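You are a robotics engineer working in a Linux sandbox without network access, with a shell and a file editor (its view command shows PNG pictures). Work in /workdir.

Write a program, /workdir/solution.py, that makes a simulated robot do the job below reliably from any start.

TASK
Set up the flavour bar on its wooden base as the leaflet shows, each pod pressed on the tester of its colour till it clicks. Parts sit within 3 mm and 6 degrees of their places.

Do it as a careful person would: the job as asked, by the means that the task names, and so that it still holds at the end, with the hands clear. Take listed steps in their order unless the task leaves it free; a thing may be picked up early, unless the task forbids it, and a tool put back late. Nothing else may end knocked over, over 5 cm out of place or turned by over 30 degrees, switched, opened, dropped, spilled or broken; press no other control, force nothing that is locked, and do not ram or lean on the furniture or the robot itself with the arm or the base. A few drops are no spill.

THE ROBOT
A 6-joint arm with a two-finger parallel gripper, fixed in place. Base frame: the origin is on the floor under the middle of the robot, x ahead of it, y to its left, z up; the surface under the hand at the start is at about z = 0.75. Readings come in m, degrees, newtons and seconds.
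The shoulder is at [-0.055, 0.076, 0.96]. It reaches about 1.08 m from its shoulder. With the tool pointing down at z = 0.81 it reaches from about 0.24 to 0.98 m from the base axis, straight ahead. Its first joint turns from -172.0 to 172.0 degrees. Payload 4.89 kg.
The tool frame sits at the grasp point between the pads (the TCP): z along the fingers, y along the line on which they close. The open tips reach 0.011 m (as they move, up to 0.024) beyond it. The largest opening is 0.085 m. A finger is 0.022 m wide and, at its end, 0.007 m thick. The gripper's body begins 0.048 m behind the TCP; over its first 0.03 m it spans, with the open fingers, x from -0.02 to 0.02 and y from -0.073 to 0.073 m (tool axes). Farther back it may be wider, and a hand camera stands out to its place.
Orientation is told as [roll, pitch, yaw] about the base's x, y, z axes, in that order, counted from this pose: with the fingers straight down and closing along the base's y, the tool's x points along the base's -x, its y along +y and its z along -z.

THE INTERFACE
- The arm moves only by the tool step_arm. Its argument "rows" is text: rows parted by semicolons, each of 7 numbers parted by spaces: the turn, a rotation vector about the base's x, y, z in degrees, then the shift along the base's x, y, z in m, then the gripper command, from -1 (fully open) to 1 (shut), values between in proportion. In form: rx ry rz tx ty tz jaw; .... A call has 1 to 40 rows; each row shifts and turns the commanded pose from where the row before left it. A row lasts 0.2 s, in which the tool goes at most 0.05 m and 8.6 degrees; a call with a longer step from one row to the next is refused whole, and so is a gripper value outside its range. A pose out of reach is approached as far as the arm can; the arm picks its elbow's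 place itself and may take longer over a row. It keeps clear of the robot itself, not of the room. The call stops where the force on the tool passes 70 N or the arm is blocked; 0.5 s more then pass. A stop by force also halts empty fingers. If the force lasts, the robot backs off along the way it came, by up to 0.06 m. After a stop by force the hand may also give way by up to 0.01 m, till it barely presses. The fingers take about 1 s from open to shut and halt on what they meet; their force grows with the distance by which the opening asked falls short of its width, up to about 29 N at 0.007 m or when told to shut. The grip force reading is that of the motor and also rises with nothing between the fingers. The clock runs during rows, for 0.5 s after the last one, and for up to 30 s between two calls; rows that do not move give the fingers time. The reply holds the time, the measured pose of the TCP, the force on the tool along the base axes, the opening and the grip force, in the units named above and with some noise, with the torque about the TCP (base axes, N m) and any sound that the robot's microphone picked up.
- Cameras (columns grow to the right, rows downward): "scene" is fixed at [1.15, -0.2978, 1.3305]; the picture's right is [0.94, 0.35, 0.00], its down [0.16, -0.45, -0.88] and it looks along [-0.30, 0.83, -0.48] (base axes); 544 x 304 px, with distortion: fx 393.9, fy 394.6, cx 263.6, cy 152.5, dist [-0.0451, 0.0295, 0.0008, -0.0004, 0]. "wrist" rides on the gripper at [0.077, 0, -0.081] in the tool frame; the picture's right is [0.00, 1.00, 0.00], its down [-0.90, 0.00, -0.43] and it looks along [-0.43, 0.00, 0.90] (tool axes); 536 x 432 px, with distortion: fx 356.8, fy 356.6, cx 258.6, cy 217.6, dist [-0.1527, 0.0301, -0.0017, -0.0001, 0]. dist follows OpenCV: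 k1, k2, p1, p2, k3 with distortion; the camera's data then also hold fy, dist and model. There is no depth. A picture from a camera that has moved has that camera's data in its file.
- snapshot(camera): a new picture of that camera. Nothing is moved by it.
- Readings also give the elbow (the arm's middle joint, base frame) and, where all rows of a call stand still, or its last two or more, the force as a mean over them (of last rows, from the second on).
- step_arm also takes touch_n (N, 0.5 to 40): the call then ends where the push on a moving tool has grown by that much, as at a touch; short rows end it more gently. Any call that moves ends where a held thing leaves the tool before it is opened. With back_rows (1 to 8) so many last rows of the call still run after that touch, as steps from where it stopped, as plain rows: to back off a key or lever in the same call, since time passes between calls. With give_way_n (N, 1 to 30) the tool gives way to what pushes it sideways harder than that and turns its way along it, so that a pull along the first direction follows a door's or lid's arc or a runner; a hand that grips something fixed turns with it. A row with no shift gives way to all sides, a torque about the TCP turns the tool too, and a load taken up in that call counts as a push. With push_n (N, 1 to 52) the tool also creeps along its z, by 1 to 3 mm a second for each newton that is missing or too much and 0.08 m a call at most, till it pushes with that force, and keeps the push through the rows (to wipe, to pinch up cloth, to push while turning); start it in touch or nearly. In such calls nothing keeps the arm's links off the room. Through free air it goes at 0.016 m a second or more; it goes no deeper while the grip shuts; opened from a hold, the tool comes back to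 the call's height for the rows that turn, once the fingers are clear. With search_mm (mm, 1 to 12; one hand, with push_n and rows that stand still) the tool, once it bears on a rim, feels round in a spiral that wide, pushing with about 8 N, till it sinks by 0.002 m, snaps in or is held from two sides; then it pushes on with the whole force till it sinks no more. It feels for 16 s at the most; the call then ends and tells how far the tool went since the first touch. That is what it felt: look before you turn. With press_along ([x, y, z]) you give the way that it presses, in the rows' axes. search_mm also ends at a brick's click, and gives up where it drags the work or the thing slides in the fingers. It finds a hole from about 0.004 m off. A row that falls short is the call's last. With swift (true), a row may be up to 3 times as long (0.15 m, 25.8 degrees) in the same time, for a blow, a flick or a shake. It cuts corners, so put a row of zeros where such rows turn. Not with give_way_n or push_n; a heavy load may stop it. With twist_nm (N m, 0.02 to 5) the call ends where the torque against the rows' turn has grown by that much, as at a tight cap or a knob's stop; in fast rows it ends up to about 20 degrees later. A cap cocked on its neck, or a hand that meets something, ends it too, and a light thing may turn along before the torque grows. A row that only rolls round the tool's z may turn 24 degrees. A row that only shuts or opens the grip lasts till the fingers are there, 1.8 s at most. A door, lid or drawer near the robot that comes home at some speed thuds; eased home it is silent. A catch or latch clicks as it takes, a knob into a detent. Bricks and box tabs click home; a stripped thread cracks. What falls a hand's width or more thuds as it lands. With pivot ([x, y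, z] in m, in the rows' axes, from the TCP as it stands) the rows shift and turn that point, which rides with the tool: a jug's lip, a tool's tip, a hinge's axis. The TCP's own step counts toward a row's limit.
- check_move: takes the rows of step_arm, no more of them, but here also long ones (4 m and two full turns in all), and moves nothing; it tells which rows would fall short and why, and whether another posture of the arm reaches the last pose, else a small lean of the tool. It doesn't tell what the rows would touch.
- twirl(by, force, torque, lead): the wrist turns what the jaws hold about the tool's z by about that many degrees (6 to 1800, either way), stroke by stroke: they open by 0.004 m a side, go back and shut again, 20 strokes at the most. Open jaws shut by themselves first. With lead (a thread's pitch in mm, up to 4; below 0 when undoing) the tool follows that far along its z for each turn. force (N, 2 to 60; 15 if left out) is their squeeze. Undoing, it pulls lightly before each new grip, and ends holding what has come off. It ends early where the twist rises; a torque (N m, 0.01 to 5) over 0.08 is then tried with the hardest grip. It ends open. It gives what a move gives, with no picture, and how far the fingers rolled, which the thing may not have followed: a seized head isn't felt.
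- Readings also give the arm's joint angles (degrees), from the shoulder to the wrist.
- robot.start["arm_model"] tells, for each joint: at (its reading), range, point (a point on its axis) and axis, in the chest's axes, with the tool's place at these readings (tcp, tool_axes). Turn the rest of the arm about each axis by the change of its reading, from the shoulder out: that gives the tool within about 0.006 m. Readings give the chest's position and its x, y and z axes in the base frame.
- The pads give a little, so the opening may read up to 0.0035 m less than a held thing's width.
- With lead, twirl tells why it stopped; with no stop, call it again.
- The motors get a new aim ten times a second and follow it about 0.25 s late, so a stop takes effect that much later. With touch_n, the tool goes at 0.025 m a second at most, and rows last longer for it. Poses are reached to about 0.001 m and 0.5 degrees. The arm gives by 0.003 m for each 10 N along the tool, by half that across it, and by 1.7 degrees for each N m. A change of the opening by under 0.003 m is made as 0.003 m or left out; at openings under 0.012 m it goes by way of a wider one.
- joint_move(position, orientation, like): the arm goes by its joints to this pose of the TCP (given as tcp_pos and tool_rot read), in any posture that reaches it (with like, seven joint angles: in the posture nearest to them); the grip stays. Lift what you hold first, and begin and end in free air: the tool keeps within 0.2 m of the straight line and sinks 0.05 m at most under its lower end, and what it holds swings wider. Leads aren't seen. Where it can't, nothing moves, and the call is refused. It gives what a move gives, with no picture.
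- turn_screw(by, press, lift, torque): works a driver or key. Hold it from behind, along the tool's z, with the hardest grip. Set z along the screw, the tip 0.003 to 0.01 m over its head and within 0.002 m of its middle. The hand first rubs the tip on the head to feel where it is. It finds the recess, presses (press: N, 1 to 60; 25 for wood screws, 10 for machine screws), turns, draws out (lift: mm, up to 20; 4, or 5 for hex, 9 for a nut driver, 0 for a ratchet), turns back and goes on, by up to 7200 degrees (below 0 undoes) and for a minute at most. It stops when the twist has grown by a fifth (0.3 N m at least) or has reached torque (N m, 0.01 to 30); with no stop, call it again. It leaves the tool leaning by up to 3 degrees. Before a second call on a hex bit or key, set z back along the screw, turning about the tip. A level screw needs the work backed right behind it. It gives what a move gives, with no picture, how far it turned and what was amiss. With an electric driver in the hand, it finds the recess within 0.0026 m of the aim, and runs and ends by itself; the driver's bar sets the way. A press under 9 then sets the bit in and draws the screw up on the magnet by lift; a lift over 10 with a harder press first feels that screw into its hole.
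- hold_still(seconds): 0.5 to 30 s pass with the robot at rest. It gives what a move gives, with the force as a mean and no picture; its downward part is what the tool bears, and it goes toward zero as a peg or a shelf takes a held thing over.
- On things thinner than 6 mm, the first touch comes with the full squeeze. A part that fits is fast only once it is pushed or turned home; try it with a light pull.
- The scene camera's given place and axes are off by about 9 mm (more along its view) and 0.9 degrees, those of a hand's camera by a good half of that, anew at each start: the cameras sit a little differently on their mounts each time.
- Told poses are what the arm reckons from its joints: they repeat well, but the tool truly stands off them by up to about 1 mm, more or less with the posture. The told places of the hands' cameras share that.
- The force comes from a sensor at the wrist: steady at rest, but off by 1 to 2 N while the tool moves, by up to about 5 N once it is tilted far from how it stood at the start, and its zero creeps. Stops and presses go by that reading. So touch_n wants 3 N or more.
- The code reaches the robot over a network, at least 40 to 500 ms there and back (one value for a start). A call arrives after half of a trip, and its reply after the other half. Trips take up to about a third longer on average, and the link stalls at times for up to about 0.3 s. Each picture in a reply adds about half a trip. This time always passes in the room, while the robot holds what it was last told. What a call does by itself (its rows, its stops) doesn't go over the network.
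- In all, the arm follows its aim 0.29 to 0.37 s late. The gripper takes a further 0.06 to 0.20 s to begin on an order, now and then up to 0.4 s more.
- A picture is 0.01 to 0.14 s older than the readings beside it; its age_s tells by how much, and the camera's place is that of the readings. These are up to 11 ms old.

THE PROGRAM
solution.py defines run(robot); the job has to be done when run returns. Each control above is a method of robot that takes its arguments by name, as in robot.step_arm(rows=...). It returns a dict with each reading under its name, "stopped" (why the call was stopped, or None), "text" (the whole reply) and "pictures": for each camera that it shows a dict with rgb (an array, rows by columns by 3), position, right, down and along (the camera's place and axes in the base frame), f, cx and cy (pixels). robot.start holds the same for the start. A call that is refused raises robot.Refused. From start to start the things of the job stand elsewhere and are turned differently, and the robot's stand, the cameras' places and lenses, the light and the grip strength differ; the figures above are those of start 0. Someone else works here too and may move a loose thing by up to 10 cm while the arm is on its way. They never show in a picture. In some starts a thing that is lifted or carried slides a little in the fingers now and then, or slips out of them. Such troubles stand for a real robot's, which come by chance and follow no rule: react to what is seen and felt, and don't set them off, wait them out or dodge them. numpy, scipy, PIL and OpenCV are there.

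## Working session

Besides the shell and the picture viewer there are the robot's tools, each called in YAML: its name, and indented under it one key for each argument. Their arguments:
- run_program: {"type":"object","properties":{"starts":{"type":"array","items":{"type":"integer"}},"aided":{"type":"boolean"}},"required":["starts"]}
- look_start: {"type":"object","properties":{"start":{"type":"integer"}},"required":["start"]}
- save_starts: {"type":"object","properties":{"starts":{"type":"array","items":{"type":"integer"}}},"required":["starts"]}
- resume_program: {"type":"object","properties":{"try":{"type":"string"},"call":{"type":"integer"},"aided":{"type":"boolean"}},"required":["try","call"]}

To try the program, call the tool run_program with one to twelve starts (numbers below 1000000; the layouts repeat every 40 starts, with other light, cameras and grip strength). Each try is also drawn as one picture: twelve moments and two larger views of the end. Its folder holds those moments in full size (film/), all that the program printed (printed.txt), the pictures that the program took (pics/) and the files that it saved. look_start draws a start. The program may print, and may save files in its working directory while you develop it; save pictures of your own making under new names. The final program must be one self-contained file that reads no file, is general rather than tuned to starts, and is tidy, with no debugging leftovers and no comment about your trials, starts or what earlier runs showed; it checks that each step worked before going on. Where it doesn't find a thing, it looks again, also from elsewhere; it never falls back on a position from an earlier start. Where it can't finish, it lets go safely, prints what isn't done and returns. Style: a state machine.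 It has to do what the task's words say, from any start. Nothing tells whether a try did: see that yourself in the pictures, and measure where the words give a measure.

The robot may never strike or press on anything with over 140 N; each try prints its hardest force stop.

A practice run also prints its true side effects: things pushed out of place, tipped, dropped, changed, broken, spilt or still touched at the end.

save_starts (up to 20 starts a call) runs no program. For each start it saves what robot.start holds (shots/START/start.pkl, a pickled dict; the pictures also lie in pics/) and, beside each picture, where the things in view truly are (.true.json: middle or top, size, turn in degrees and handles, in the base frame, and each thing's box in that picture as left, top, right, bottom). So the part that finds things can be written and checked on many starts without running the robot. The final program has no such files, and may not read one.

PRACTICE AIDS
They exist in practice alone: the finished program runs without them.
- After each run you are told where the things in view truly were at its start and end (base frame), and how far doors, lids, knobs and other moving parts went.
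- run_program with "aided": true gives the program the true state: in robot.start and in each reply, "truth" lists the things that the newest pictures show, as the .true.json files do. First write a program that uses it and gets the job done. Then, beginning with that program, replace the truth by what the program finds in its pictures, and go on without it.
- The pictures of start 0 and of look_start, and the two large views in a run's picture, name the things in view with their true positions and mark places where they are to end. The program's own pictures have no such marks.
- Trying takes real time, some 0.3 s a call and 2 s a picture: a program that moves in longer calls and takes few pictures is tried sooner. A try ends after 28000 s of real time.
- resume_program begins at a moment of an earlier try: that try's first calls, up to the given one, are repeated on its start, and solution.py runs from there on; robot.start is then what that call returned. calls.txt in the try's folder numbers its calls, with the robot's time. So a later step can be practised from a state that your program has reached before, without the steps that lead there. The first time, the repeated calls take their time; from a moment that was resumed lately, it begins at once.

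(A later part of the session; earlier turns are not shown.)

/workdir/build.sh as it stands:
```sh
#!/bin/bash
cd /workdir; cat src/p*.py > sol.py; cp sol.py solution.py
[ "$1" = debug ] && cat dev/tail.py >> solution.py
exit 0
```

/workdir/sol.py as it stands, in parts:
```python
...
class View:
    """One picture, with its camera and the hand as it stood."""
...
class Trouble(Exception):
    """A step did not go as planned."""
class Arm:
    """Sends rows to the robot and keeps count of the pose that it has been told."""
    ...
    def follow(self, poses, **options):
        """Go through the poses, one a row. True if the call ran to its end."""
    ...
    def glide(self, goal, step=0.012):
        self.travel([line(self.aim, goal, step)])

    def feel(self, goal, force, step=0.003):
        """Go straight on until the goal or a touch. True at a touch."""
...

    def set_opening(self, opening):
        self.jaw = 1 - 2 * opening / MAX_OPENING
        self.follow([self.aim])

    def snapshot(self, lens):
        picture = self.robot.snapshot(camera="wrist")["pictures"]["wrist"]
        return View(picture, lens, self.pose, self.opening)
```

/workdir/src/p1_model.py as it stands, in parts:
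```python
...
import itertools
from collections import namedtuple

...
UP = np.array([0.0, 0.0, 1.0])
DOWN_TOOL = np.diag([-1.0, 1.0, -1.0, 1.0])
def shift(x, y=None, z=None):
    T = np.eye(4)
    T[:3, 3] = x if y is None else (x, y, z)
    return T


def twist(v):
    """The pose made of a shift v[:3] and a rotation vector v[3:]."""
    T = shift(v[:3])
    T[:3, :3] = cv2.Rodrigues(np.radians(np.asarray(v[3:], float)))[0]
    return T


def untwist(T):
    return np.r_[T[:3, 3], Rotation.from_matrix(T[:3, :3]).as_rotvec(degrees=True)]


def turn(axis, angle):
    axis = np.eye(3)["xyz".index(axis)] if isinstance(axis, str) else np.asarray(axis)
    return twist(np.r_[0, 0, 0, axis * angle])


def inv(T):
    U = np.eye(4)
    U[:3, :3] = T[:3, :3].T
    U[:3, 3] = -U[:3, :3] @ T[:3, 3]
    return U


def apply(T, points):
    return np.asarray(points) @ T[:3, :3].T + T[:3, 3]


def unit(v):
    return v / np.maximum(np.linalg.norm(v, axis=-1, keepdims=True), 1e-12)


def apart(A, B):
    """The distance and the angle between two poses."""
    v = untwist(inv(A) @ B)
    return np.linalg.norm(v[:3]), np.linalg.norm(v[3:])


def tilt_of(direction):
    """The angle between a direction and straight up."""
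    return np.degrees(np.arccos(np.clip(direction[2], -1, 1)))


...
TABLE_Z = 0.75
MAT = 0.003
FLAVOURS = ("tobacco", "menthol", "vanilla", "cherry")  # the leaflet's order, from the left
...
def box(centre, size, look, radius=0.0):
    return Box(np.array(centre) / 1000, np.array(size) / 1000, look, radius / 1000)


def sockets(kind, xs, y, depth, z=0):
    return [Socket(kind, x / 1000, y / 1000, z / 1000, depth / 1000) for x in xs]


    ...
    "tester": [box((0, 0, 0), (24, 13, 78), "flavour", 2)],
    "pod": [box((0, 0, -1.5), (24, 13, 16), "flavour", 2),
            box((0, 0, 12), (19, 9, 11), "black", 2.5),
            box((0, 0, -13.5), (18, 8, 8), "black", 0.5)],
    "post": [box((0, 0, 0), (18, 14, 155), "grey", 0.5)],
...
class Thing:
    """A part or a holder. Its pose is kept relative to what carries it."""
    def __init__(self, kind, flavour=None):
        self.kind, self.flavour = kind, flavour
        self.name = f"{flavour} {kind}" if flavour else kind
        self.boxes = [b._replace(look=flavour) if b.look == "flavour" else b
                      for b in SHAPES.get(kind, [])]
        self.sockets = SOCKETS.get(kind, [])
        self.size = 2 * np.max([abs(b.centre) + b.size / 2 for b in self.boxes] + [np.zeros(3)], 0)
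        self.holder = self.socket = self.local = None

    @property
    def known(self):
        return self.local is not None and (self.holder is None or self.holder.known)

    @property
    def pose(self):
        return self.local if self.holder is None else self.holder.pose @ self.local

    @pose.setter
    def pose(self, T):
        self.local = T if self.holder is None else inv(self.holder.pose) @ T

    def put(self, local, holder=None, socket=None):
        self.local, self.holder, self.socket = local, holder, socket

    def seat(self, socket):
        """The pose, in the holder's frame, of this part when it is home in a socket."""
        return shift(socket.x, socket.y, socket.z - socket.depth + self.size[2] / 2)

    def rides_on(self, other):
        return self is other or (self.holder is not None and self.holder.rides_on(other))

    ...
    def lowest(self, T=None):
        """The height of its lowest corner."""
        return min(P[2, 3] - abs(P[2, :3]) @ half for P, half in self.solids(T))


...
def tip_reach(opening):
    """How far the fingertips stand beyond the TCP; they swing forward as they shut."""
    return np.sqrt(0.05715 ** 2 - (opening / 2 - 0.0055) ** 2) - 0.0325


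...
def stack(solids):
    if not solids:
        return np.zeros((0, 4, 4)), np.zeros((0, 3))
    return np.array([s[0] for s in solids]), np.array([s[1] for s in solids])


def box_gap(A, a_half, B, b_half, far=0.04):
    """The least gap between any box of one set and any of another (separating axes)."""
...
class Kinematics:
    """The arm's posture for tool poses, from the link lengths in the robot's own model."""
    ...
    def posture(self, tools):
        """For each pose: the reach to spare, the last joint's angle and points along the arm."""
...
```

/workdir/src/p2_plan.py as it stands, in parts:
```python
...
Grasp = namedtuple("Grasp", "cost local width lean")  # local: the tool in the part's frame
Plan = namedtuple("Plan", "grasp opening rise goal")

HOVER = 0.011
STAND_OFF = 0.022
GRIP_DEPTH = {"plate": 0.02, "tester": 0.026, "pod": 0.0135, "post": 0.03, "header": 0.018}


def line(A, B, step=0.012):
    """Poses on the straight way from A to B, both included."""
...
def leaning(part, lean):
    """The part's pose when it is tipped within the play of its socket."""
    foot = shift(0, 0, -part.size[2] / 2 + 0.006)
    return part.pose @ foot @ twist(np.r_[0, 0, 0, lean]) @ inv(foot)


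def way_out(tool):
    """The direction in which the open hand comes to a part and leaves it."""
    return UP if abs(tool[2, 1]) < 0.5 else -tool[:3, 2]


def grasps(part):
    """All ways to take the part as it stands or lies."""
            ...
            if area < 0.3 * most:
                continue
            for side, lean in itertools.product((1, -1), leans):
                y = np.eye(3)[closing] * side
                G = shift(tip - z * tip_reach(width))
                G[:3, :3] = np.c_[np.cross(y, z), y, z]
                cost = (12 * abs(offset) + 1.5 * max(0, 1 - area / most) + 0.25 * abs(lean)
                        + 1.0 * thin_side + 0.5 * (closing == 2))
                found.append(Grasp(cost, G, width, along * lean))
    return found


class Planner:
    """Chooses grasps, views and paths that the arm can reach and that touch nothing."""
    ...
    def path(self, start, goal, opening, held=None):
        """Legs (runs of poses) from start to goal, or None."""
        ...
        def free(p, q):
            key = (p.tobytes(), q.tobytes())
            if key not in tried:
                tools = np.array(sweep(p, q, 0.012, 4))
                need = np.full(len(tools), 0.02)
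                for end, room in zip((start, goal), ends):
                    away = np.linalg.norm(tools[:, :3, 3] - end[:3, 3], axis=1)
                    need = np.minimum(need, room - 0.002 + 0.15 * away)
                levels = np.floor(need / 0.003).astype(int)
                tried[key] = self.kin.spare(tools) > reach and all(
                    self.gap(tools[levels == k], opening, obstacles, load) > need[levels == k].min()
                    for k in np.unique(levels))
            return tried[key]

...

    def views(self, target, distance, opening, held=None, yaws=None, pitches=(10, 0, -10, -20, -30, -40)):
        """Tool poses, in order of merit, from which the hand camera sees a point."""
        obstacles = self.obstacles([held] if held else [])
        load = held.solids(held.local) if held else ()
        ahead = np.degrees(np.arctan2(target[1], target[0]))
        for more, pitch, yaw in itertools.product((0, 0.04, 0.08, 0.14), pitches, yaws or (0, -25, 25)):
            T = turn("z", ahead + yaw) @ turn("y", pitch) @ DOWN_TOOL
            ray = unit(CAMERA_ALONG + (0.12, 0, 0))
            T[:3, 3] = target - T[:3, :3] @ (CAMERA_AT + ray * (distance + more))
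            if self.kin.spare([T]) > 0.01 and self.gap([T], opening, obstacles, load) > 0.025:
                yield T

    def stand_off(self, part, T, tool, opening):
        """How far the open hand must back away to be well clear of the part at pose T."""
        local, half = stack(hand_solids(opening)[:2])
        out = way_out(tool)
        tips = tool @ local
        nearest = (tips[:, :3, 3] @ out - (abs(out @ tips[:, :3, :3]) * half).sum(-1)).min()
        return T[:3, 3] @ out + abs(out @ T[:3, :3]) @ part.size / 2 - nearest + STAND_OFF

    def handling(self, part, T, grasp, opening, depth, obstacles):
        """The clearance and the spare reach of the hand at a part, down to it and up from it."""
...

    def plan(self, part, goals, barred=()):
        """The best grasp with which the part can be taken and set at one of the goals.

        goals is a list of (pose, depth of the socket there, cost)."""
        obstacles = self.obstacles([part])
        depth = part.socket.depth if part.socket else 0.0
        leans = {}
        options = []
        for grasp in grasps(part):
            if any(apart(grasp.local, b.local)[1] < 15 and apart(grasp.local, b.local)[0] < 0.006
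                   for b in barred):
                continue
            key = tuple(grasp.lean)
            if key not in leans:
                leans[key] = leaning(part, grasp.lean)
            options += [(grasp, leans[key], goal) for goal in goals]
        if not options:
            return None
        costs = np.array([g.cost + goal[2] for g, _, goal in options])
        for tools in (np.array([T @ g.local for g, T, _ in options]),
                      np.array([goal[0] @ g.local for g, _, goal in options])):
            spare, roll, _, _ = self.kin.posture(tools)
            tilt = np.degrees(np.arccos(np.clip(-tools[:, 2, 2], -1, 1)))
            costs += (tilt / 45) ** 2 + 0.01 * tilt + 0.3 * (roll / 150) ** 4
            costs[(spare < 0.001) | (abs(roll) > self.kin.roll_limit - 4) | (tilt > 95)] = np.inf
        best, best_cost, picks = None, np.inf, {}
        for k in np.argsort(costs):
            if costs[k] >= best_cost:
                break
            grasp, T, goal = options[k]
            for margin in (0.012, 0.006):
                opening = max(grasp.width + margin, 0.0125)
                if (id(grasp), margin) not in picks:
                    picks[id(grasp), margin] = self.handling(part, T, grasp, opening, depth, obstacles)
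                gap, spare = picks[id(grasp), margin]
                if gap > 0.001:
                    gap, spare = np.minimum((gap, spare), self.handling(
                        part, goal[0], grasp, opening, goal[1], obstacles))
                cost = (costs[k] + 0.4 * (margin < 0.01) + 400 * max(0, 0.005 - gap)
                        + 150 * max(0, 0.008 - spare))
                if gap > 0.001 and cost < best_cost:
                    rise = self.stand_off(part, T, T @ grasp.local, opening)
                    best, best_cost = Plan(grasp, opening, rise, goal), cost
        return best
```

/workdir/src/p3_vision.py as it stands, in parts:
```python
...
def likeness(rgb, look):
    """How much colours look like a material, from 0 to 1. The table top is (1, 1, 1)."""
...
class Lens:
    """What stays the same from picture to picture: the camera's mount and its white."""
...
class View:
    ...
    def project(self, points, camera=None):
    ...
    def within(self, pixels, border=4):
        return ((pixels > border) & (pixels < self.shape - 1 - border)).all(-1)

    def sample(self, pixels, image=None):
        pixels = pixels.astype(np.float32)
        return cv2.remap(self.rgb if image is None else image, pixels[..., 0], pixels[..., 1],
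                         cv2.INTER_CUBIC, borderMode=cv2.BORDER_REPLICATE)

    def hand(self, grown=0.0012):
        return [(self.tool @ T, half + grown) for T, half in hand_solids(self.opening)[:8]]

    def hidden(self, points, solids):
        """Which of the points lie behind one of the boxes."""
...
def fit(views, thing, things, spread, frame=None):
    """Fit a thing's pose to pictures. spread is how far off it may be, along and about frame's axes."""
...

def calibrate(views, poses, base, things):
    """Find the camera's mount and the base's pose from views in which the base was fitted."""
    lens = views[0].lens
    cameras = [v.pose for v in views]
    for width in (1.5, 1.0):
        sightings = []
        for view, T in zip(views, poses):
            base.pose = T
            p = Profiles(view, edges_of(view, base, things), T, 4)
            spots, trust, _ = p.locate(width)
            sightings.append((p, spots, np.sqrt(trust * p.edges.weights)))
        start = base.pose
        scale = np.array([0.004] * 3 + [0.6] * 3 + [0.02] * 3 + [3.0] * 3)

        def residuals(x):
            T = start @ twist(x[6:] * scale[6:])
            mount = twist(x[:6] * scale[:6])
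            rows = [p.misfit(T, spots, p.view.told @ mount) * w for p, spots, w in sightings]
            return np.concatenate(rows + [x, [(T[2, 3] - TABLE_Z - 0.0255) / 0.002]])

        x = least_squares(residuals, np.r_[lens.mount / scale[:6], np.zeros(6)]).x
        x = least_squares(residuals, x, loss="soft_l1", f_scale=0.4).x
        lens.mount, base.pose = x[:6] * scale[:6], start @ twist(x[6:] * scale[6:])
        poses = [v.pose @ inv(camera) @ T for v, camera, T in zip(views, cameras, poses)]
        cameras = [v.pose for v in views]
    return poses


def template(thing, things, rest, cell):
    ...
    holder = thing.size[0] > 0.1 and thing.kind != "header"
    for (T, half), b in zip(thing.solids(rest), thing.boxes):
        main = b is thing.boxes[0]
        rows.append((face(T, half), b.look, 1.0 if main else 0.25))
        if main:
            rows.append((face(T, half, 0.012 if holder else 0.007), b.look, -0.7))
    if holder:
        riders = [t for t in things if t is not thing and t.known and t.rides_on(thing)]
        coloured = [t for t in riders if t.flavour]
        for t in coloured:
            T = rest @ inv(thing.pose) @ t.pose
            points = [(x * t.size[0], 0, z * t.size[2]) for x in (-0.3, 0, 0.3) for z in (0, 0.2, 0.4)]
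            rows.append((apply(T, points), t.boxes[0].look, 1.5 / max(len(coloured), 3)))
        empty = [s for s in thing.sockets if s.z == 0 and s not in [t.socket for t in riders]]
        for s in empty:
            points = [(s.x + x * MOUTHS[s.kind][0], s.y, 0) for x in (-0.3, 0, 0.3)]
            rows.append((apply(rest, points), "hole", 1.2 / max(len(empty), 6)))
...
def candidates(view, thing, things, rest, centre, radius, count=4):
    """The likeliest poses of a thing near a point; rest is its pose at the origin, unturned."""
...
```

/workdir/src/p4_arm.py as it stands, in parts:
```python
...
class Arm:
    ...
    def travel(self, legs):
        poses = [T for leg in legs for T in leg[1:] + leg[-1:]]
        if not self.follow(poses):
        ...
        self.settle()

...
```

```bash
cd /workdir && python3 - <<'EOF'
s=open('src/p1_model.py').read()
s=s.replace('''    "pod": [box((0, 0, -1.5), (24, 13, 16), "flavour", 2),
            box((0, 0, 12), (19, 9, 11), "black", 2.5),
            box((0, 0, -13.5), (18, 8, 8), "black", 0.5)],''','''    "pod": [box((0, 0, -1.6), (24, 13, 15.8), "flavour", 2),
            box((0, 0, 11.9), (19.4, 8.6, 11.2), "black", 2.2),
            box((0, 0, -13.5), (18, 7.6, 8), "black", 0.3)],''')
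s=s.replace('''        self.boxes = [b._replace(look=flavour) if b.look == "flavour" else b
''','''        self.boxes = [b._replace(look=flavour or b.look) if b.look == "flavour" else b
''')
s=s.replace('''    def rides_on(self, other):''','''    @property
    def root(self):
        return self if self.holder is None else self.holder.root

    def rides_on(self, other):''')
s=s.replace("from collections import namedtuple","from collections import Counter, namedtuple")
open('src/p1_model.py','w').write(s)

s=open('src/p2_plan.py').read()
s=s.replace('''Plan = namedtuple("Plan", "grasp opening rise goal")
''','''Plan = namedtuple("Plan", "grasp opening goal")


class Goal(namedtuple("Goal", "holder socket local depth cost")):
    """A place for a part: in a socket, depth deep, or lying on the holder (the table if None)."""

    @property
    def pose(self):
        return self.local if self.holder is None else self.holder.pose @ self.local

''')
s=s.replace("need = np.minimum(need, room - 0.002 + 0.15 * away)","need = np.minimum(need, room - 0.002 + 0.25 * np.maximum(away - 0.04, 0))")
a=s.index("    def plan(self, part, goals, barred=()):")
s=s[:a]+'''    def plan(self, part, goals, barred=()):
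        """The best grasp with which the part can be taken and set at one of the goals."""
        obstacles = self.obstacles([part])
        depth = part.socket.depth if part.socket else 0.0
        usable = [g for g in grasps(part)
                  if not any(np.less(apart(g.local, b.local), (0.006, 15)).all() for b in barred)]
        if not usable or not goals:
            return None
        leans = {lean: leaning(part, lean) for lean in {g.lean for g in usable}}
        local = np.array([g.local for g in usable])

        def posture_cost(tools):
            spare, roll, _, _ = self.kin.posture(tools)
            tilt = np.degrees(np.arccos(np.clip(-tools[:, 2, 2], -1, 1)))
            cost = (tilt / 45) ** 2 + 0.01 * tilt + 0.3 * (roll / 150) ** 4
            return np.where((spare < 0.001) | (abs(roll) > self.kin.roll_limit - 4) | (tilt > 95), np.inf, cost)

        taking = [g.cost for g in usable] + posture_cost(np.array([leans[g.lean] for g in usable]) @ local)
        costs = np.array([taking + posture_cost(goal.pose @ local) + goal.cost for goal in goals])
        best, best_cost, picks = None, np.inf, {}
        for j, k in zip(*np.unravel_index(np.argsort(costs, axis=None), costs.shape)):
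            if costs[j, k] >= best_cost:
                break
            grasp, goal = usable[k], goals[j]
            for margin in (0.012, 0.006):
                opening = max(grasp.width + margin, LEAST_OPENING)
                if (k, margin) not in picks:
                    picks[k, margin] = self.handling(part, leans[grasp.lean], grasp, opening, depth, obstacles)
                gap, spare = picks[k, margin]
                if gap > 0.001:
                    gap, spare = np.minimum((gap, spare), self.handling(
                        part, goal.pose, grasp, opening, goal.depth, obstacles))
                cost = (costs[j, k] + 0.4 * (margin < 0.01) + 400 * max(0, 0.005 - gap)
                        + 200 * max(0, 0.01 - spare))
                if gap > 0.001 and cost < best_cost:
                    best, best_cost = Plan(grasp, opening, goal), cost
        return best

    def pushing(self, part, spot, axis, travel):
        """A pose of the shut fingertips on a spot of the part, free to go on by travel."""
        obstacles = self.obstacles([part])
        inward = unit(np.r_[spot[:2] - self.kin.shoulder[:2], 0])
        upright = turn(unit(np.cross(UP, axis)), tilt_of(axis))
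        own_yaw = np.degrees(np.arctan2(part.pose[1, 0], part.pose[0, 0]))
        ahead = np.degrees(np.arctan2(spot[1], spot[0]))
        yaws = sorted(own_yaw + np.arange(0, 360, 45), key=lambda a: (a - own_yaw) % 90 * 9 + abs((a - ahead + 180) % 360 - 180))
        for tilt, yaw in itertools.product((0, 4, 8, 15), yaws):
            T = shift(spot) @ turn(np.cross(inward, UP), tilt) @ upright @ turn("z", yaw) @ DOWN_TOOL
            T = T @ shift(0, 0, -tip_reach(0))
            run = line(shift(axis * STAND_OFF / 2) @ T, T) + line(T, shift(travel) @ T)
            if self.kin.spare(run) > 0.004 and self.gap(run, 0.0, obstacles) > 0.002:
                return T
        return None

    def drags(self, part):
        """Level shifts that take a lying part away from its neighbours, the best first."""
        obstacles = self.obstacles([part])

        def room(move):
            return box_gap(*stack(part.solids(shift(move + UP * MAT) @ part.pose)), *obstacles)

        moves = [apply(turn("z", a), (DRAG, 0, 0)) for a in range(0, 360, 15)]
        free = [m for m in moves if min(room(m * k) for k in (0.15, 0.3, 0.6)) > room(0 * m) - 0.0005]
        return sorted(free, key=lambda m: -room(m))
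'''
s=s.replace("found.append(Grasp(cost, G, width, along * lean))","found.append(Grasp(cost, G, width, tuple(along * lean)))")
s=s.replace("STAND_OFF = 0.022\n","STAND_OFF = 0.022\nDRAG = 0.025\nLEAST_OPENING = 0.0125\n")
open('src/p2_plan.py','w').write(s)

s=open('src/p3_vision.py').read()
s=s.replace("coloured = [t for t in riders if t.flavour]",'coloured = [t for t in riders if t.boxes[0].look in FLAVOURS + ("flavour",)]')
s=s.replace('''def calibrate(views''','''def colour_match(view, thing, things):
    """How well the thing's visible faces show its colour, from 0 to 1."""
    b = thing.boxes[0]
    eye = apply(inv(thing.pose), view.pose[:3, 3]) - b.centre
    points, weights = [], []
    for k, u, v in itertools.product(range(3), np.linspace(-0.85, 0.85, 7), np.linspace(-0.7, 0.7, 5)):
        points.append(b.centre + np.roll([np.sign(eye[k]), u, v], k) * b.size / 2)
        weights.append(max(0.0, abs(eye[k]) / b.size[k] - 0.5))
    world = apply(thing.pose, points)
    solids = [(P, half - 0.0003) for t in things if t.known for P, half in t.solids()]
    pixels = view.project(world)
    seen = np.array(weights) * (view.within(pixels) & ~view.hidden(world, solids + view.hand()))
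    return float(likeness(view.sample(pixels[None])[0], b.look) @ seen / (seen.sum() + 0.1 * sum(weights)))


def calibrate(views''')
open('src/p3_vision.py','w').write(s)
EOF
cat > src/p4_scene.py <<'EOF'
# ------------------------------------------------------------------ knowing where things are

SEEN = 0.45  # the share of a thing's edges that has to agree with the picture

# How far a pose may be off, along and about its three axes.
GUESSED = (0.007, 0.007, 0.004, 1.0, 1.0, 2.5)
TRACKED = (0.002, 0.002, 0.001, 0.2, 0.2, 1.0)
SOCKETED = (0.0007, 0.0005, 0.0005, 1.0, 1.0, 1.0)
RELEASED = (0.001, 0.001, 0.004, 1.5, 1.5, 1.5)
FALLEN = (0.004, 0.004, 0.004, 6.0, 6.0, 8.0)
LYING = (0.002, 0.002, 0.0015, 3.0, 3.0, 4.0)
GRIPPED = (0.0005, 0.0003, 0.0004, 0.3, 0.5, 0.3)
SLID = (0.004, 0.0003, 0.004, 0.3, 6.0, 0.3)


class Scene:
    """The things of the job, and what the pictures tell about their poses."""

    def __init__(self):
        self.lens = Lens()
        self.hand, self.base = Thing("hand"), Thing("base")
        self.racks = [Thing("tester rack"), Thing("plate rack")]
        self.parts = [Thing(kind, flavour) for kind in ("plate", "tester", "pod") for flavour in FLAVOURS]
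        self.parts += [Thing("post"), Thing("post"), Thing("header")]
        self.things = [self.hand, self.base] + self.racks + self.parts
        for rack in self.racks:
            for socket in rack.sockets:
                if socket.kind != "pod":
                    stand_in = Thing(socket.kind)
                    stand_in.put(stand_in.seat(socket), rack, socket)
                    self.things.append(stand_in)

    def riders(self, holder):
        return [t for t in self.things if t.holder is holder]

    def refine(self, views, thing, spread, frame=None):
        """Fit a thing's pose anew. False, with nothing changed, if the pictures don't show it there."""
        result = fit(views, thing, self.things, spread, frame)
        if result.score >= SEEN:
            thing.pose = result.pose
        return result.score >= SEEN

    def discover(self, view, thing, centre, radius):
        """Look for a thing that rests, in any place and turn, round a point."""
        kept = thing.local, thing.holder, thing.socket
        best, best_merit = None, 0.0
        for rest in self.rests(thing):
            thing.put(rest)
            for likeliness, T in candidates(view, thing, self.things, rest, centre, radius, 3):
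                thing.put(T)
                result = fit([view], thing, self.things, FALLEN if thing in self.parts else GUESSED, shift(T[:3, 3]))
                thing.put(result.pose)
                shown = colour_match(view, thing, self.things)
                merit = result.score + shown + 0.5 * likeliness
                if result.score >= SEEN and result.count >= 25 and shown > 0.35 and merit > best_merit:
                    best, best_merit = result.pose, merit
        thing.put(*(kept if best is None else (best,)))
        return best is not None

    def rests(self, thing):
        """The ways in which a thing can rest, unturned at the origin."""
        if thing not in self.parts:
            return [shift(0, 0, TABLE_Z + MAT + thing.boxes[0].size[2])]
        sides = [turn("x", 90)] + [turn("y", 90)] * (thing.size[1] > 0.01)
        return [shift(0, 0, TABLE_Z + level + abs(R[2, :3]) @ thing.size / 2) @ R
                for level in (MAT / 2, 0.024) for R in sides]

    def track(self, view, holder):
        """Find the base or a rack again, where it was or near there."""
        if self.refine([view], holder, TRACKED):
            return True
        return self.discover(view, holder, holder.pose[:2, 3], 0.13) and self.refine([view], holder, TRACKED)

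    def take_stock(self, view, rack):
        """Tell by colour which part stands in which of the rack's sockets."""
        stand_ins = [t for t in self.riders(rack) if t not in self.parts]
        matches = []
        for socket in rack.sockets:
            others = [t for t in self.things if t.socket is not socket]
            for k, part in enumerate(self.parts):
                if part.kind == socket.kind and not part.known:
                    probe = Thing(part.kind, part.flavour)
                    probe.put(probe.seat(socket), rack, socket)
                    matches.append((colour_match(view, probe, others + [probe]), k, socket))
        for stand_in in stand_ins:
            self.things.remove(stand_in)
        for match, k, socket in sorted(matches, reverse=True):
            part = self.parts[k]
            if match > 0.25 and not part.known and socket not in [t.socket for t in self.riders(rack)]:
                part.put(part.seat(socket), rack, socket)

    def refine_socketed(self, views, part, spread=SOCKETED):
        """Fit a part that stands in a socket, where it has a little play."""
        part.local = part.seat(part.socket) @ turn("z", 180 * (part.local[0, 0] < 0))
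        return self.refine(views, part, spread, part.pose @ shift(0, 0, 0.006 - part.size[2] / 2))

    def refine_lying(self, views, part):
        """Fit a lying part, and tell its two ends apart."""
        start, middle = part.pose, shift(part.boxes[0].centre)
        results = []
        for flip in (0, 180):
            part.pose = start @ middle @ turn("y", flip) @ inv(middle)
            results.append(fit(views, part, self.things, LYING, shift(start[:3, 3])))
        best = max(results, key=lambda r: r.score)
        part.pose = best.pose
        return best.score >= SEEN

    def refine_held(self, view, part):
        """Fit the part in the fingers, in case it has slid."""
        firm, slid = (fit([view], part, self.things, spread, view.tool) for spread in (GRIPPED, SLID))
        best = slid if slid.score > firm.score + 0.08 else firm
        if best.score >= SEEN:
            part.pose = best.pose
        return best.score >= SEEN


EOF
git mv src/p4_arm.py src/p5_arm.py 2>/dev/null || mv src/p4_arm.py src/p5_arm.py; ls src
```

```text
p1_model.py
p2_plan.py
p3_vision.py
p4_scene.py
p5_arm.py
```

```bash
cd /workdir && cat > src/p6_job.py <<'EOF'
# ------------------------------------------------------------------ the job

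ORDER = ("plate", "tester", "pod", "post", "header")
MOST_TRIES = 7
SURVEY_BEARINGS = (35, 15, 55, -10, 80, -40)
CALIBRATION_VIEWS = (((-110, -80, -50), (0, 10, -10)), ((-30, 0), (-25, -15)),
                     ((30, 0), (25, 15, 5, -5)), ((110, 80, 50), (-15, 0, 10)))  # yaws, pitches
PROBES = ((0, 0), (1, 0), (-1, 0), (0, 1), (0, -1), (2, 0), (-2, 0), (1, 1), (-1, 1), (1, -1), (-1, -1))
PROBE_STEP = 0.0017
TOUCH = 4.0


class Job:
    """The state machine. Each state is a method that returns the next state."""

    def __init__(self, robot):
        self.arm, self.scene = Arm(robot), Scene()
        self.planner = Planner(Kinematics(robot.start), self.scene.things)
        base, parts = self.scene.base, self.scene.parts
        self.places = {}
        for kind in ORDER:
            seats = ([(t, t.sockets[0]) for t in parts if t.kind == "tester"] if kind == "pod"
                     else [(base, s) for s in base.sockets if s.kind == kind])
            self.places.update(zip([p for p in parts if p.kind == kind], seats))
        self.done, self.clicked = set(), set()
        self.tries, self.presses = Counter(), Counter()
        self.barred = {part: [] for part in parts}
        self.last_seen = {}
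        self.part = self.plan = self.goal = self.origin = self.views = None
        self.resume = self.survey
        self.reviews = self.misses = 0

    def run(self):
        state = self.survey
        while state is not None:
            try:
                state = state()
            except (Trouble, self.arm.robot.Refused) as trouble:
                print(f"{self.part.name if self.part else 'looking round'}: {trouble}")
                state = self.recover
        missing = [part.name for part in self.scene.parts if part not in self.done]
        print("Not done: " + ", ".join(missing) if missing else "The flavour bar is set up.")

    # ---- helpers

    @property
    def held(self):
        return self.part if self.part is not None and self.part.holder is self.scene.hand else None

    def at_home(self, part):
        return (part.holder, part.socket) == self.places[part]

    def look(self):
        self.scene.hand.put(self.arm.pose)
        return self.arm.snapshot(self.scene.lens)

    def go(self, poses):
        """Go to the first of the poses to which there is a free way."""
        for pose in itertools.islice(poses, 6):
            legs = self.planner.path(self.arm.aim, pose, self.arm.opening, self.held)
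            if legs is not None:
                return self.arm.travel(legs)
        raise Trouble("there is no free way")

    def look_at(self, point, distance, yaws=(0, -25, 25), pitches=(10, 0, -10, -20, -30, -40)):
        wanted = self.planner.views(point, distance, self.arm.opening, self.held, yaws, pitches)
        others = self.planner.views(point, distance, self.arm.opening, self.held, (0, -40, 40), range(10, -60, -10))
        self.go(itertools.chain(itertools.islice(wanted, 3), others))
        return self.look()

    def find_holder(self, holder):
        """Look at the base or a rack, from farther and from the sides if it has been moved."""
        for distance, yaws in ((0.28, (0, -25, 25)), (0.42, (0, -25, 25)), (0.35, (50, 25)), (0.35, (-50, -25))):
            view = self.look_at(holder.pose[:3, 3], distance, yaws)
            if self.scene.track(view, holder):
                return view
        raise Trouble(f"the {holder.name} is not to be seen")

    def homes(self, part):
        """The part's place on the bar; turned round, or leaning for the sake of reach, at a cost."""
        holder, socket = self.places[part]
        seat = part.seat(socket)
        goals = []
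        for flip in (0, 180):
            cost = 0.0 if not flip or part.kind in ("pod", "post") else 3.0
            goals.append(Goal(holder, socket, seat @ turn("z", flip), socket.depth, cost))
            if part.kind == "header":
                depth = 0.016
                foot = shift(0, 0, depth / 2 - part.size[2] / 2)
                goals += [Goal(holder, socket, seat @ shift(0, 0, socket.depth - depth) @ foot @ turn("x", lean)
                               @ inv(foot) @ turn("z", flip), depth, cost + 2.0) for lean in (-3, 3)]
        return goals

    def resting_places(self, part, pose):
        """Places to lay a loose part down: on the tester rack, or turned where it lay."""
        rack, flat = self.scene.racks[0], turn("x", 90 * np.sign(pose[2, 1] or 1))
        spots = [(rack, shift(x, -0.005, part.size[1] / 2), 0.0) for x in (0, 0.046, -0.046) if part.kind == "pod"]
        spots += [(None, shift(*pose[:2, 3], part.lowest(pose) + part.size[1] / 2), 1.0)]
        goals = [Goal(holder, None, T @ turn("z", yaw) @ flat, 0.0, cost)
                 for holder, T, cost in spots for yaw in range(0, 360, 45)]
        obstacles = self.planner.obstacles([part])
        return [g for g in goals if box_gap(*stack(part.solids(shift(UP * 0.008) @ g.pose)), *obstacles) > 0.006]

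    def target(self):
        """The pose at which the held part is to end; the header goes by the posts as they stand."""
        base = self.scene.base
        posts = sorted((t for t in self.scene.riders(base) if t.kind == "post"), key=lambda t: t.socket.x)
        if self.part.kind != "header" or self.goal.holder is not base:
            return self.goal.pose
        left, right = (apply(t.local, UP * t.size[2] / 2) for t in posts)
        yaw = np.degrees(np.arctan2(*(right - left)[1::-1]))
        mouth = shift(self.goal.socket.x, self.goal.socket.y, self.goal.socket.z)
        return base.pose @ shift((left + right) / 2) @ turn("z", yaw) @ inv(mouth) @ self.goal.local

    def way_in(self):
        """The tool's pose with the held part at its goal, and the direction from which it comes."""
        T = self.target()
        return T @ inv(self.part.local), T[:3, 2] if self.goal.socket else UP

    def check_grip(self):
        if self.arm.opening < 0.4 * self.plan.grasp.width:
            raise Trouble("it has slipped out of the fingers")

    # ---- states: looking round

    def survey(self):
        holders = [self.scene.base] + self.scene.racks
        for bearing in SURVEY_BEARINGS:
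            point = apply(turn("z", bearing), (0.8, 0, TABLE_Z))
            view = self.look_at(point, 0.48)
            for holder in holders:
                if not holder.known:
                    self.scene.discover(view, holder, point, 0.42)
            if all(holder.known for holder in holders):
                self.resume = self.calibrate
                return self.calibrate
        raise Trouble("the base and the racks were not all found")

    def calibrate(self):
        scene, base = self.scene, self.scene.base
        views, poses = [], []
        for distance, yaws, pitches in [(0.4, (0, -25, 25), (10, 0, -10))] + [(0.24, *v) for v in CALIBRATION_VIEWS]:
            view = self.look_at(base.pose[:3, 3], distance, yaws, pitches)
            if not scene.refine([view], base, GUESSED):
                self.find_holder(base)
                raise Trouble("the base has been moved")
            views.append(view)
            poses.append(base.pose)
        poses = calibrate(views, poses, base, scene.things)
        if max(apart(T, base.pose)[0] for T in poses) > 0.002:
            scene.lens.mount = np.zeros(6)
            raise Trouble("the views of the base do not agree")
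        self.resume = self.take_stock
        return self.take_stock

    def take_stock(self):
        for rack in self.scene.racks:
            self.scene.take_stock(self.find_holder(rack), rack)
        self.resume = self.next_part
        return self.next_part

    # ---- states: one part

    def next_part(self):
        def ready(part):
            if part.kind == "header":
                return all(p in self.done for p in self.scene.parts if p.kind == "post")
            return part.kind != "pod" or self.places[part][0] in self.done

        left = [p for p in self.scene.parts if p not in self.done and self.tries[p] < MOST_TRIES and ready(p)]
        self.part = min(left, key=lambda p: (ORDER.index(p.kind), self.tries[p] // 2, p.socket is None), default=None)
        return self.review if self.part is None else self.locate

    def locate(self):
        part = self.part
        if part.socket is not None:
            view = self.find_holder(part.root)
            if self.scene.refine_socketed([view], part, RELEASED if self.at_home(part) else SOCKETED):
                return self.judge if self.at_home(part) else self.choose_grasp
            self.last_seen[part] = part.pose[:3, 3]
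            part.put(None)
        return self.inspect if part.known else self.search

    def search(self):
        part, scene = self.part, self.scene
        points = [self.last_seen[part]] if part in self.last_seen else []
        points += [holder.pose[:3, 3] for holder in scene.racks + [scene.base]]
        for yaws, point in itertools.product(((0, -25, 25), (70, 45), (-70, -45)), points):
            point = np.r_[point[:2], TABLE_Z]
            view = self.look_at(point, 0.32, yaws)
            if scene.seek(view, part, point):
                return self.locate
        raise Trouble("it is not to be seen")

    def inspect(self):
        part = self.part
        centre, distance = part.pose[:3, 3], 0.13 + part.size.max()
        self.last_seen[part] = centre
        views = [self.look_at(centre, distance, (25, 0), (20, 10, 0, -10)),
                 self.look_at(centre, distance, (-35, -10), (-10, -20))]
        if not self.scene.refine_lying(views, part):
            part.put(None)
            raise Trouble("it is not where it was seen")
        return self.choose_grasp

    def choose_grasp(self):
        part, planner = self.part, self.planner
        goals = self.homes(part)
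        if part.socket is None:
            lying = part.pose
            for goal in self.resting_places(part, lying):
                part.pose = goal.pose
                onward = planner.plan(part, self.homes(part))
                if onward is not None:
                    goals.append(goal._replace(cost=goal.cost + onward.cost + 0.3))
            part.pose = lying
        self.plan = planner.plan(part, goals, self.barred[part])
        if self.plan is not None:
            return self.approach
        if part.socket is None:
            return self.drag
        self.barred[part].clear()
        raise Trouble("there is no way to take it")

    def drag(self):
        """Draw a lying part out from its neighbours with a fingertip."""
        part, arm = self.part, self.arm
        top = part.pose @ shift(part.boxes[0].centre)
        spot = top[:3, 3] + UP * abs(top[2, :3]) @ part.boxes[0].size / 2 * UP
        for move in self.planner.drags(part):
            tool = self.planner.pushing(part, spot, UP, move)
            if tool is not None:
                break
        else:
            raise Trouble("there is no room to take it")
        arm.set_opening(0.0)
        self.go([shift(UP * STAND_OFF) @ tool])
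        if not self.scene.refine([self.look()], part, LYING):
            raise Trouble("it is not where it was seen")
        arm.feel(shift(UP * -0.006) @ tool, TOUCH)
        arm.push([arm.aim] * 4 + line(arm.aim, shift(move) @ arm.aim, 0.003), 5.0, -UP)
        arm.glide(shift(UP * STAND_OFF) @ arm.aim)
        self.tries[part] += 1
        self.barred[part].clear()
        self.last_seen[part] = part.pose[:3, 3] + move
        part.put(None)
        return self.search

    def approach(self):
        part, plan, scene = self.part, self.plan, self.scene
        before = part.pose
        tool = leaning(part, plan.grasp.lean) @ plan.grasp.local
        self.arm.set_opening(plan.opening)
        self.go([shift(way_out(tool) * self.planner.stand_off(part, before, tool, plan.opening)) @ tool])
        views = [self.look()]
        if part.socket is not None:
            seen = scene.refine(views, part.root, TRACKED) and scene.refine_socketed(views, part)
        else:
            seen = scene.refine(views, part, STILL, shift(before[:3, 3]))
        if not seen or not np.less(apart(before, part.pose), (0.004, 6)).all():
            raise Trouble("it is no longer where it was")
        return self.grasp

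    def grasp(self):
        part, grasp, arm = self.part, self.plan.grasp, self.arm
        tool = leaning(part, grasp.lean) @ grasp.local
        out = way_out(tool)
        arm.glide(shift(out * (out @ (arm.aim[:3, 3] - tool[:3, 3]) - STAND_OFF / 2)) @ tool)
        if arm.feel(tool, 5.0) and apart(arm.pose, tool)[0] > 0.0035:
            self.barred[part].append(grasp)
            raise Trouble("the fingers met something")
        arm.set_opening(0.0)
        if not max(0.0015, grasp.width - 0.0036) < arm.opening < grasp.width + 0.002:
            self.barred[part].append(grasp)
            arm.set_opening(self.plan.opening)
            raise Trouble("the fingers did not close on it")
        depth = part.socket.depth if part.socket else 0.0
        axis = (tool @ inv(grasp.local))[:3, 2] if part.socket else UP
        self.origin = Goal(part.holder, part.socket, part.local, depth, 20.0)
        self.misses = 0
        short = untwist(inv(arm.aim) @ tool) * (1, 0, 1, 0, 1, 0)
        self.scene.hand.put(arm.aim)
        part.put(twist(short) @ inv(grasp.local), self.scene.hand)
        arm.glide(shift(axis * (depth + HOVER + 0.004)) @ arm.aim, 0.006)
        return self.carry

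    def carry(self):
        part, planner = self.part, self.planner
        self.check_grip()
        goals = [self.origin]
        if self.misses < 3:
            goals = [self.plan.goal] + self.homes(part) + goals
        grasp = self.plan.grasp._replace(local=inv(part.local))
        obstacles = planner.obstacles([part])
        self.goal = next((g for g in goals if planner.handling(
            part, g.pose, grasp, self.plan.opening, g.depth, obstacles)[0] > -0.001), self.origin)
        self.views = []
        if self.goal.holder is not None:
            home, axis = self.way_in()
            inward = -unit(np.r_[home[:2, 3], 0])
            lookouts = [shift(axis * (self.goal.depth + HOVER + rise) + inward * back) @ home
                        for rise, back in ((0.07, 0), (0.07, 0.03), (0.04, 0.02), (0.05, 0.06), (0.02, 0.03), (0, 0))]
            self.go(T for T in lookouts if planner.kin.spare([T]) > 0.001)
            self.check_grip()
            self.views = [self.look()]
            root = self.goal.holder.root
            before = root.pose
            if not self.scene.track(self.views[0], root):
                self.find_holder(root)
            if apart(before, root.pose)[0] > 0.01:
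                raise Trouble(f"the {root.name} has been moved")
            self.scene.refine_held(self.views[0], part)
        return self.aim

    def aim(self):
        part, goal, scene = self.part, self.goal, self.scene
        for _ in range(4):
            home, axis = self.way_in()
            self.go([shift(axis * (goal.depth + HOVER)) @ home])
            self.check_grip()
            view = self.look()
            if goal.holder is not None:
                if not scene.refine([view], goal.holder.root, TRACKED):
                    raise Trouble(f"the {goal.holder.root.name} is no longer where it was")
                for support in scene.riders(goal.holder.root):
                    if support is goal.holder or (support.kind, part.kind) == ("post", "header"):
                        scene.refine_socketed(self.views + [view], support)
            scene.refine_held(view, part)
            if np.less(apart(home, self.way_in()[0]), (0.002, 1.5)).all():
                break
        return self.insert

    def insert(self):
        arm, depth = self.arm, self.goal.depth
        home, axis = self.way_in()
        across = unit(home[:3, 1] - axis * (axis @ home[:3, 1]))
        along = np.cross(across, axis)
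        arm.heard = ""

        def short():
            return axis @ (arm.pose[:3, 3] - home[:3, 3])

        for a, b in PROBES if depth else PROBES[:1]:
            aside = PROBE_STEP * (a * along + b * across)
            arm.glide(shift(aside + axis * (depth + 0.005)) @ home)
            end = shift(aside - axis * (0.006 if depth >= self.goal.socket.depth else 0.0)) @ home if depth else shift(-axis * 0.008) @ home
            touched = arm.feel(end, TOUCH)
            self.check_grip()
            if not depth or short() < depth - 0.002:
                break
            arm.glide(shift(axis * 0.002) @ arm.aim)
        else:
            raise Trouble("it does not go in")
        for force in (8.0, 14.0):
            if depth and touched and short() > 0.003:
                touched = arm.feel(end, force)
        if depth and short() > 0.005:
            arm.glide(shift(axis * (depth + HOVER - short())) @ arm.aim, 0.006)
            raise Trouble("it sticks on the way in")
        return self.release

    def release(self):
        part, goal, arm = self.part, self.goal, self.arm
        pose = arm.aim @ part.local
        arm.set_opening(self.plan.opening)
        part.put(goal.local, goal.holder if goal.socket else None, goal.socket)
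        if goal.socket is None:
            part.pose = pose
        if "snap" in arm.heard and self.at_home(part):
            self.clicked.add(part)
        away = self.planner.stand_off(part, pose, arm.aim, self.plan.opening)
        arm.glide(shift(way_out(arm.aim) * away) @ arm.aim, 0.008)
        if not self.at_home(part):
            self.tries[part] += 1
            self.barred[part].clear()
            return self.next_part
        return self.check

    def check(self):
        views = [self.look()]
        self.scene.refine(views, self.scene.base, TRACKED)
        return self.judge if self.scene.refine_socketed(views, self.part, RELEASED) else self.locate

    def judge(self):
        part = self.part
        proud = part.local[2, 3] - part.seat(part.socket)[2, 3]
        silent = part.kind == "pod" and part not in self.clicked
        if (silent or proud > 0.002) and self.presses[part] < 2:
            return self.press
        if proud > 0.003:
            raise Trouble("it does not go home")
        self.done.add(part)
        return self.next_part

    def press(self):
        """Push the part home with the shut fingertips; a pod till it clicks."""
        part, arm = self.part, self.arm
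        self.presses[part] += 1
        axis = part.holder.pose[:3, 2]
        tool = self.planner.pushing(part, apply(part.pose, UP * part.size[2] / 2), axis, -0.004 * axis)
        if tool is None:
            raise Trouble("its top can't be reached")
        arm.set_opening(0.0)
        self.go([shift(axis * STAND_OFF / 2) @ tool])
        arm.heard = ""
        if not arm.feel(shift(-0.008 * axis) @ tool, TOUCH):
            raise Trouble("the fingertips missed it")
        for force in (15.0, 28.0, 40.0, 52.0) if part.kind == "pod" else (8.0,):
            arm.push([arm.aim] * 8, force, -axis)
            if "snap" in arm.heard:
                self.clicked.add(part)
                break
        arm.glide(shift(axis * STAND_OFF / 2) @ tool)
        return self.check

    # ---- states: trouble and the end

    def recover(self):
        """Back away, with the part if it is still in the fingers, and take up the job again."""
        part, arm = self.part, self.arm
        self.tries[part] += 1
        self.misses += 1
        self.scene.hand.put(arm.pose)
        if self.held and arm.opening < 0.4 * self.plan.grasp.width:
            self.last_seen[part] = part.pose[:3, 3]
            part.put(None)
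        out = UP if self.held else way_out(arm.aim)
        for rise in (0.05, 0.03, 0.015):
            if self.planner.kin.spare([shift(out * rise) @ arm.aim]) > 0:
                arm.follow(line(arm.aim, shift(out * rise) @ arm.aim)[1:])
                break
        if self.held:
            return self.carry if self.misses < 6 else self.set_down
        if part is None and self.tries[None] >= MOST_TRIES:
            return None
        return self.resume

    def set_down(self):
        """Lower the part until it touches whatever is under it, and let go."""
        part, arm = self.part, self.arm
        arm.feel(shift(UP * (TABLE_Z - part.lowest() - 0.01)) @ arm.aim, TOUCH)
        self.last_seen[part] = arm.pose[:3, 3]
        part.put(None)
        arm.set_opening(self.plan.opening)
        raise Trouble("it was set down")

    def review(self):
        """Look over the whole bar once more, and go back to what is out of place."""
        scene = self.scene
        views = [self.find_holder(scene.base)]
        doubtful = [part for part in self.done if not scene.refine_socketed(views, part, RELEASED)]
        self.reviews += 1
        if doubtful and self.reviews < 3:
            self.done -= set(doubtful)
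            return self.next_part
        return self.retire

    def retire(self):
        self.look_at(self.scene.base.pose[:3, 3], 0.4)
        return None


def run(robot):
    Job(robot).run()
EOF
python3 - <<'EOF'
s=open('/workdir/src/p6_job.py').read()
s=s.replace("spot = top[:3, 3] + UP * abs(top[2, :3]) @ part.boxes[0].size / 2 * UP","spot = top[:3, 3] + UP * part.size[abs(top[2, :3]).argmax()] / 2")
open('/workdir/src/p6_job.py','w').write(s)
s=open('/workdir/src/p2_plan.py').read()
s=s.replace('"grasp opening goal"','"grasp opening goal cost"').replace("Plan(grasp, opening, goal), cost","Plan(grasp, opening, goal, cost), cost")
s=s.replace("def views(self, target, distance, opening, held=None, yaws=None, pitches=(10, 0, -10, -20, -30, -40)):","def views(self, target, distance, opening, held, yaws, pitches):").replace("yaws or (0, -25, 25)","yaws")
open('/workdir/src/p2_plan.py','w').write(s)
s=open('/workdir/src/p4_scene.py').read()
s=s.replace("GRIPPED =","STILL = (0.001, 0.001, 0.0007, 1.0, 1.0, 2.0)\nGRIPPED =")
s=s.replace('''    def rests(self, thing):''','''    def seek(self, view, part, centre):
        """Look for a part in the free sockets of its kind, then lying round a point."""
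        for holder in [t for t in self.things if t.known and t.root is not self.hand]:
            for socket in holder.sockets:
                if socket.kind == part.kind and socket not in [t.socket for t in self.riders(holder)]:
                    part.put(part.seat(socket), holder, socket)
                    if colour_match(view, part, self.things) > 0.35 and self.refine_socketed([view], part, RELEASED):
                        return True
                    part.put(None)
        return self.discover(view, part, centre, 0.18)

    def rests(self, thing):''')
open('/workdir/src/p4_scene.py','w').write(s)
s=open('/workdir/src/p5_arm.py').read()
s=s.replace('''    def set_opening''','''    def push(self, poses, force, direction):
        """Go through the poses while pressing along a direction."""
        self.follow(poses, push_n=force, press_along=[float(v) for v in direction])
        self.aim = self.pose

    def set_opening''')
s=s.replace('''        return View(picture, lens, self.pose, self.opening)
''','''        return View(picture, lens, self.pose, self.opening)

''').rstrip('\n')+'\n\n\n'
s=s.replace('''
    @property
    def force(self):
        return np.array(self.reply.get("mean force", self.reply["contact_force"]), float)
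''','')
open('/workdir/src/p5_arm.py','w').write(s)
EOF
cat > dev/tail.py <<'EOF'


# ---- development wrapper
import pickle as _pickle, traceback as _tb, sys as _sys, time as _time
np.set_printoptions(suppress=True,precision=1,linewidth=200)
_K=np.array([1e3,1e3,1e3,1,1,1])
class _Rec:
    def __init__(s,r): s.r=r; s.start=r.start; s.Refused=r.Refused; s.log=[('start',{},r.start)]
    def __getattr__(s,n):
        def f(**kw):
            try: out=getattr(s.r,n)(**kw)
            except s.Refused as e: s.log.append((n,kw,{'refused':str(e)})); raise
            s.log.append((n,kw,out))
            if out.get('heard') or (out.get('stopped') and 'as much as' not in out['stopped']): print('     !![%d] heard=%s stopped=%s'%(len(s.log)-1,out.get('heard'),out.get('stopped')))
            for k in out:
                if k.startswith('out of reach'): print('     !![%d] %s %s'%(len(s.log)-1,k,out[k]))
            return out
        return f
_R=[None]; _QUIET=[0]
_fit=fit
def fit(views,thing,things,spread,frame=None):
    r=_fit(views,thing,things,spread,frame); F=thing.pose if frame is None else frame
    if not _QUIET[0]: print('       fit %-14s %.2f n%d'%(thing.name,r.score,r.count),untwist(inv(F)@r.pose@inv(thing.pose)@F)*_K)
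    return r
def _wrap(cls,name,before=None,after=None):
    f=getattr(cls,name)
    def g(s,*a,**k):
        if before: before(s,*a)
        out=f(s,*a,**k)
        if after: after(s,out,*a)
        return out
    g.__name__=name; setattr(cls,name,g)
_STATES='survey calibrate take_stock locate search inspect choose_grasp drag approach grasp carry aim insert release check judge press recover set_down review retire'.split()
for _n in _STATES:
    if hasattr(Job,_n): _wrap(Job,_n,lambda s,n=_n:print('  [%d] %s %s'%(len(_R[0].log),n.upper(),s.part.name if s.part else '')))
def _q(d): _QUIET[0]+=d
_wrap(Scene,'discover',lambda s,*a:_q(1),lambda s,o,v,t,*a:(_q(-1),print('       discover',t.name,o,t.pose[:3,3]*1e3 if o else '')))
_wrap(Scene,'take_stock',None,lambda s,o,v,r:print('       stock',[(t.name,round(t.socket.x*1e3)) for t in s.riders(r)]))
_wrap(Job,'calibrate',None,lambda s,o:print('       mount',s.scene.lens.mount*_K,'base',s.scene.base.pose[:3,3]*1e3))
def _plan(s,o):
    p=s.plan
    if p: print('       plan cost %.1f w%.0f open%.0f tilt %.0f/%.0f lean %s at'%(p.cost,p.grasp.width*1e3,p.opening*1e3,tilt_of(-(s.part.pose@p.grasp.local)[:3,2]),tilt_of(-(p.goal.pose@p.grasp.local)[:3,2]),max(p.grasp.lean,key=abs)),p.grasp.local[:3,3]*1e3,'goal',p.goal.holder and p.goal.holder.name,'flip' if p.goal.socket and p.goal.local[0,0]<0 else '')
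_wrap(Job,'choose_grasp',None,_plan)
_J=[None]
def _feel(s,o,goal,force,*a):
    j=_J[0]; x=''
    if j.held and j.goal is not None:
        home,axis=j.way_in(); x='short %.1f of %.1f'%(1e3*axis@(s.pose[:3,3]-home[:3,3]),j.goal.depth*1e3)
    print('       feel',force,o,'left %.1f'%(1e3*apart(s.pose,goal)[0]),x,'F',s.reply['contact_force'])
_wrap(Arm,'feel',None,_feel)
_wrap(Arm,'push',None,lambda s,o,p,f,d:print('       push',f,'moved',(s.pose[:3,3]-p[0][:3,3])*1e3,'F',s.reply['contact_force']))
_wrap(Arm,'set_opening',None,lambda s,o,w:print('       grip %.1f'%(s.opening*1e3)) if w==0 else None)
def run(robot):
    r=_R[0]=_Rec(robot); t0=_time.process_time()
    try: _J[0]=Job(r); _J[0].run()
    except Exception: _tb.print_exc(file=_sys.stdout); print('CRASH')
    finally:
        print('calls',len(r.log),'pics',sum(n=='snapshot' for n,_,_ in r.log),'cpu %.0f'%(_time.process_time()-t0),'clock',_J[0].arm.reply['clock'])
        if not hasattr(robot,'replaying'): _pickle.dump(r.log,open('rec.pkl','wb'))
EOF
python3 - <<'EOF'
s=open('/workdir/dev/tail.py').read()
# send the verbose trace to a file, keep only the program's own words on stdout
s=s.replace("class _Rec:","""import builtins as _b
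_LOG=[None]
def print(*a,file=None):
    t=' '.join(map(str,a))
    if _LOG[0]: _LOG[0].write(t+'\\n'); _LOG[0].flush()
    if not _LOG[0] or not t.startswith('  '): _b.print(t)
class _Rec:""")
s=s.replace("    r=_R[0]=_Rec(robot);","    if not hasattr(robot,'replaying'): _LOG[0]=open('trace.txt','w')\n    r=_R[0]=_Rec(robot);")
s=s.replace("_tb.print_exc(file=_sys.stdout)","print(_tb.format_exc())")
open('/workdir/dev/tail.py','w').write(s)
EOF
./build.sh debug; python3 -c "import solution"
```

```text
(no output)
```

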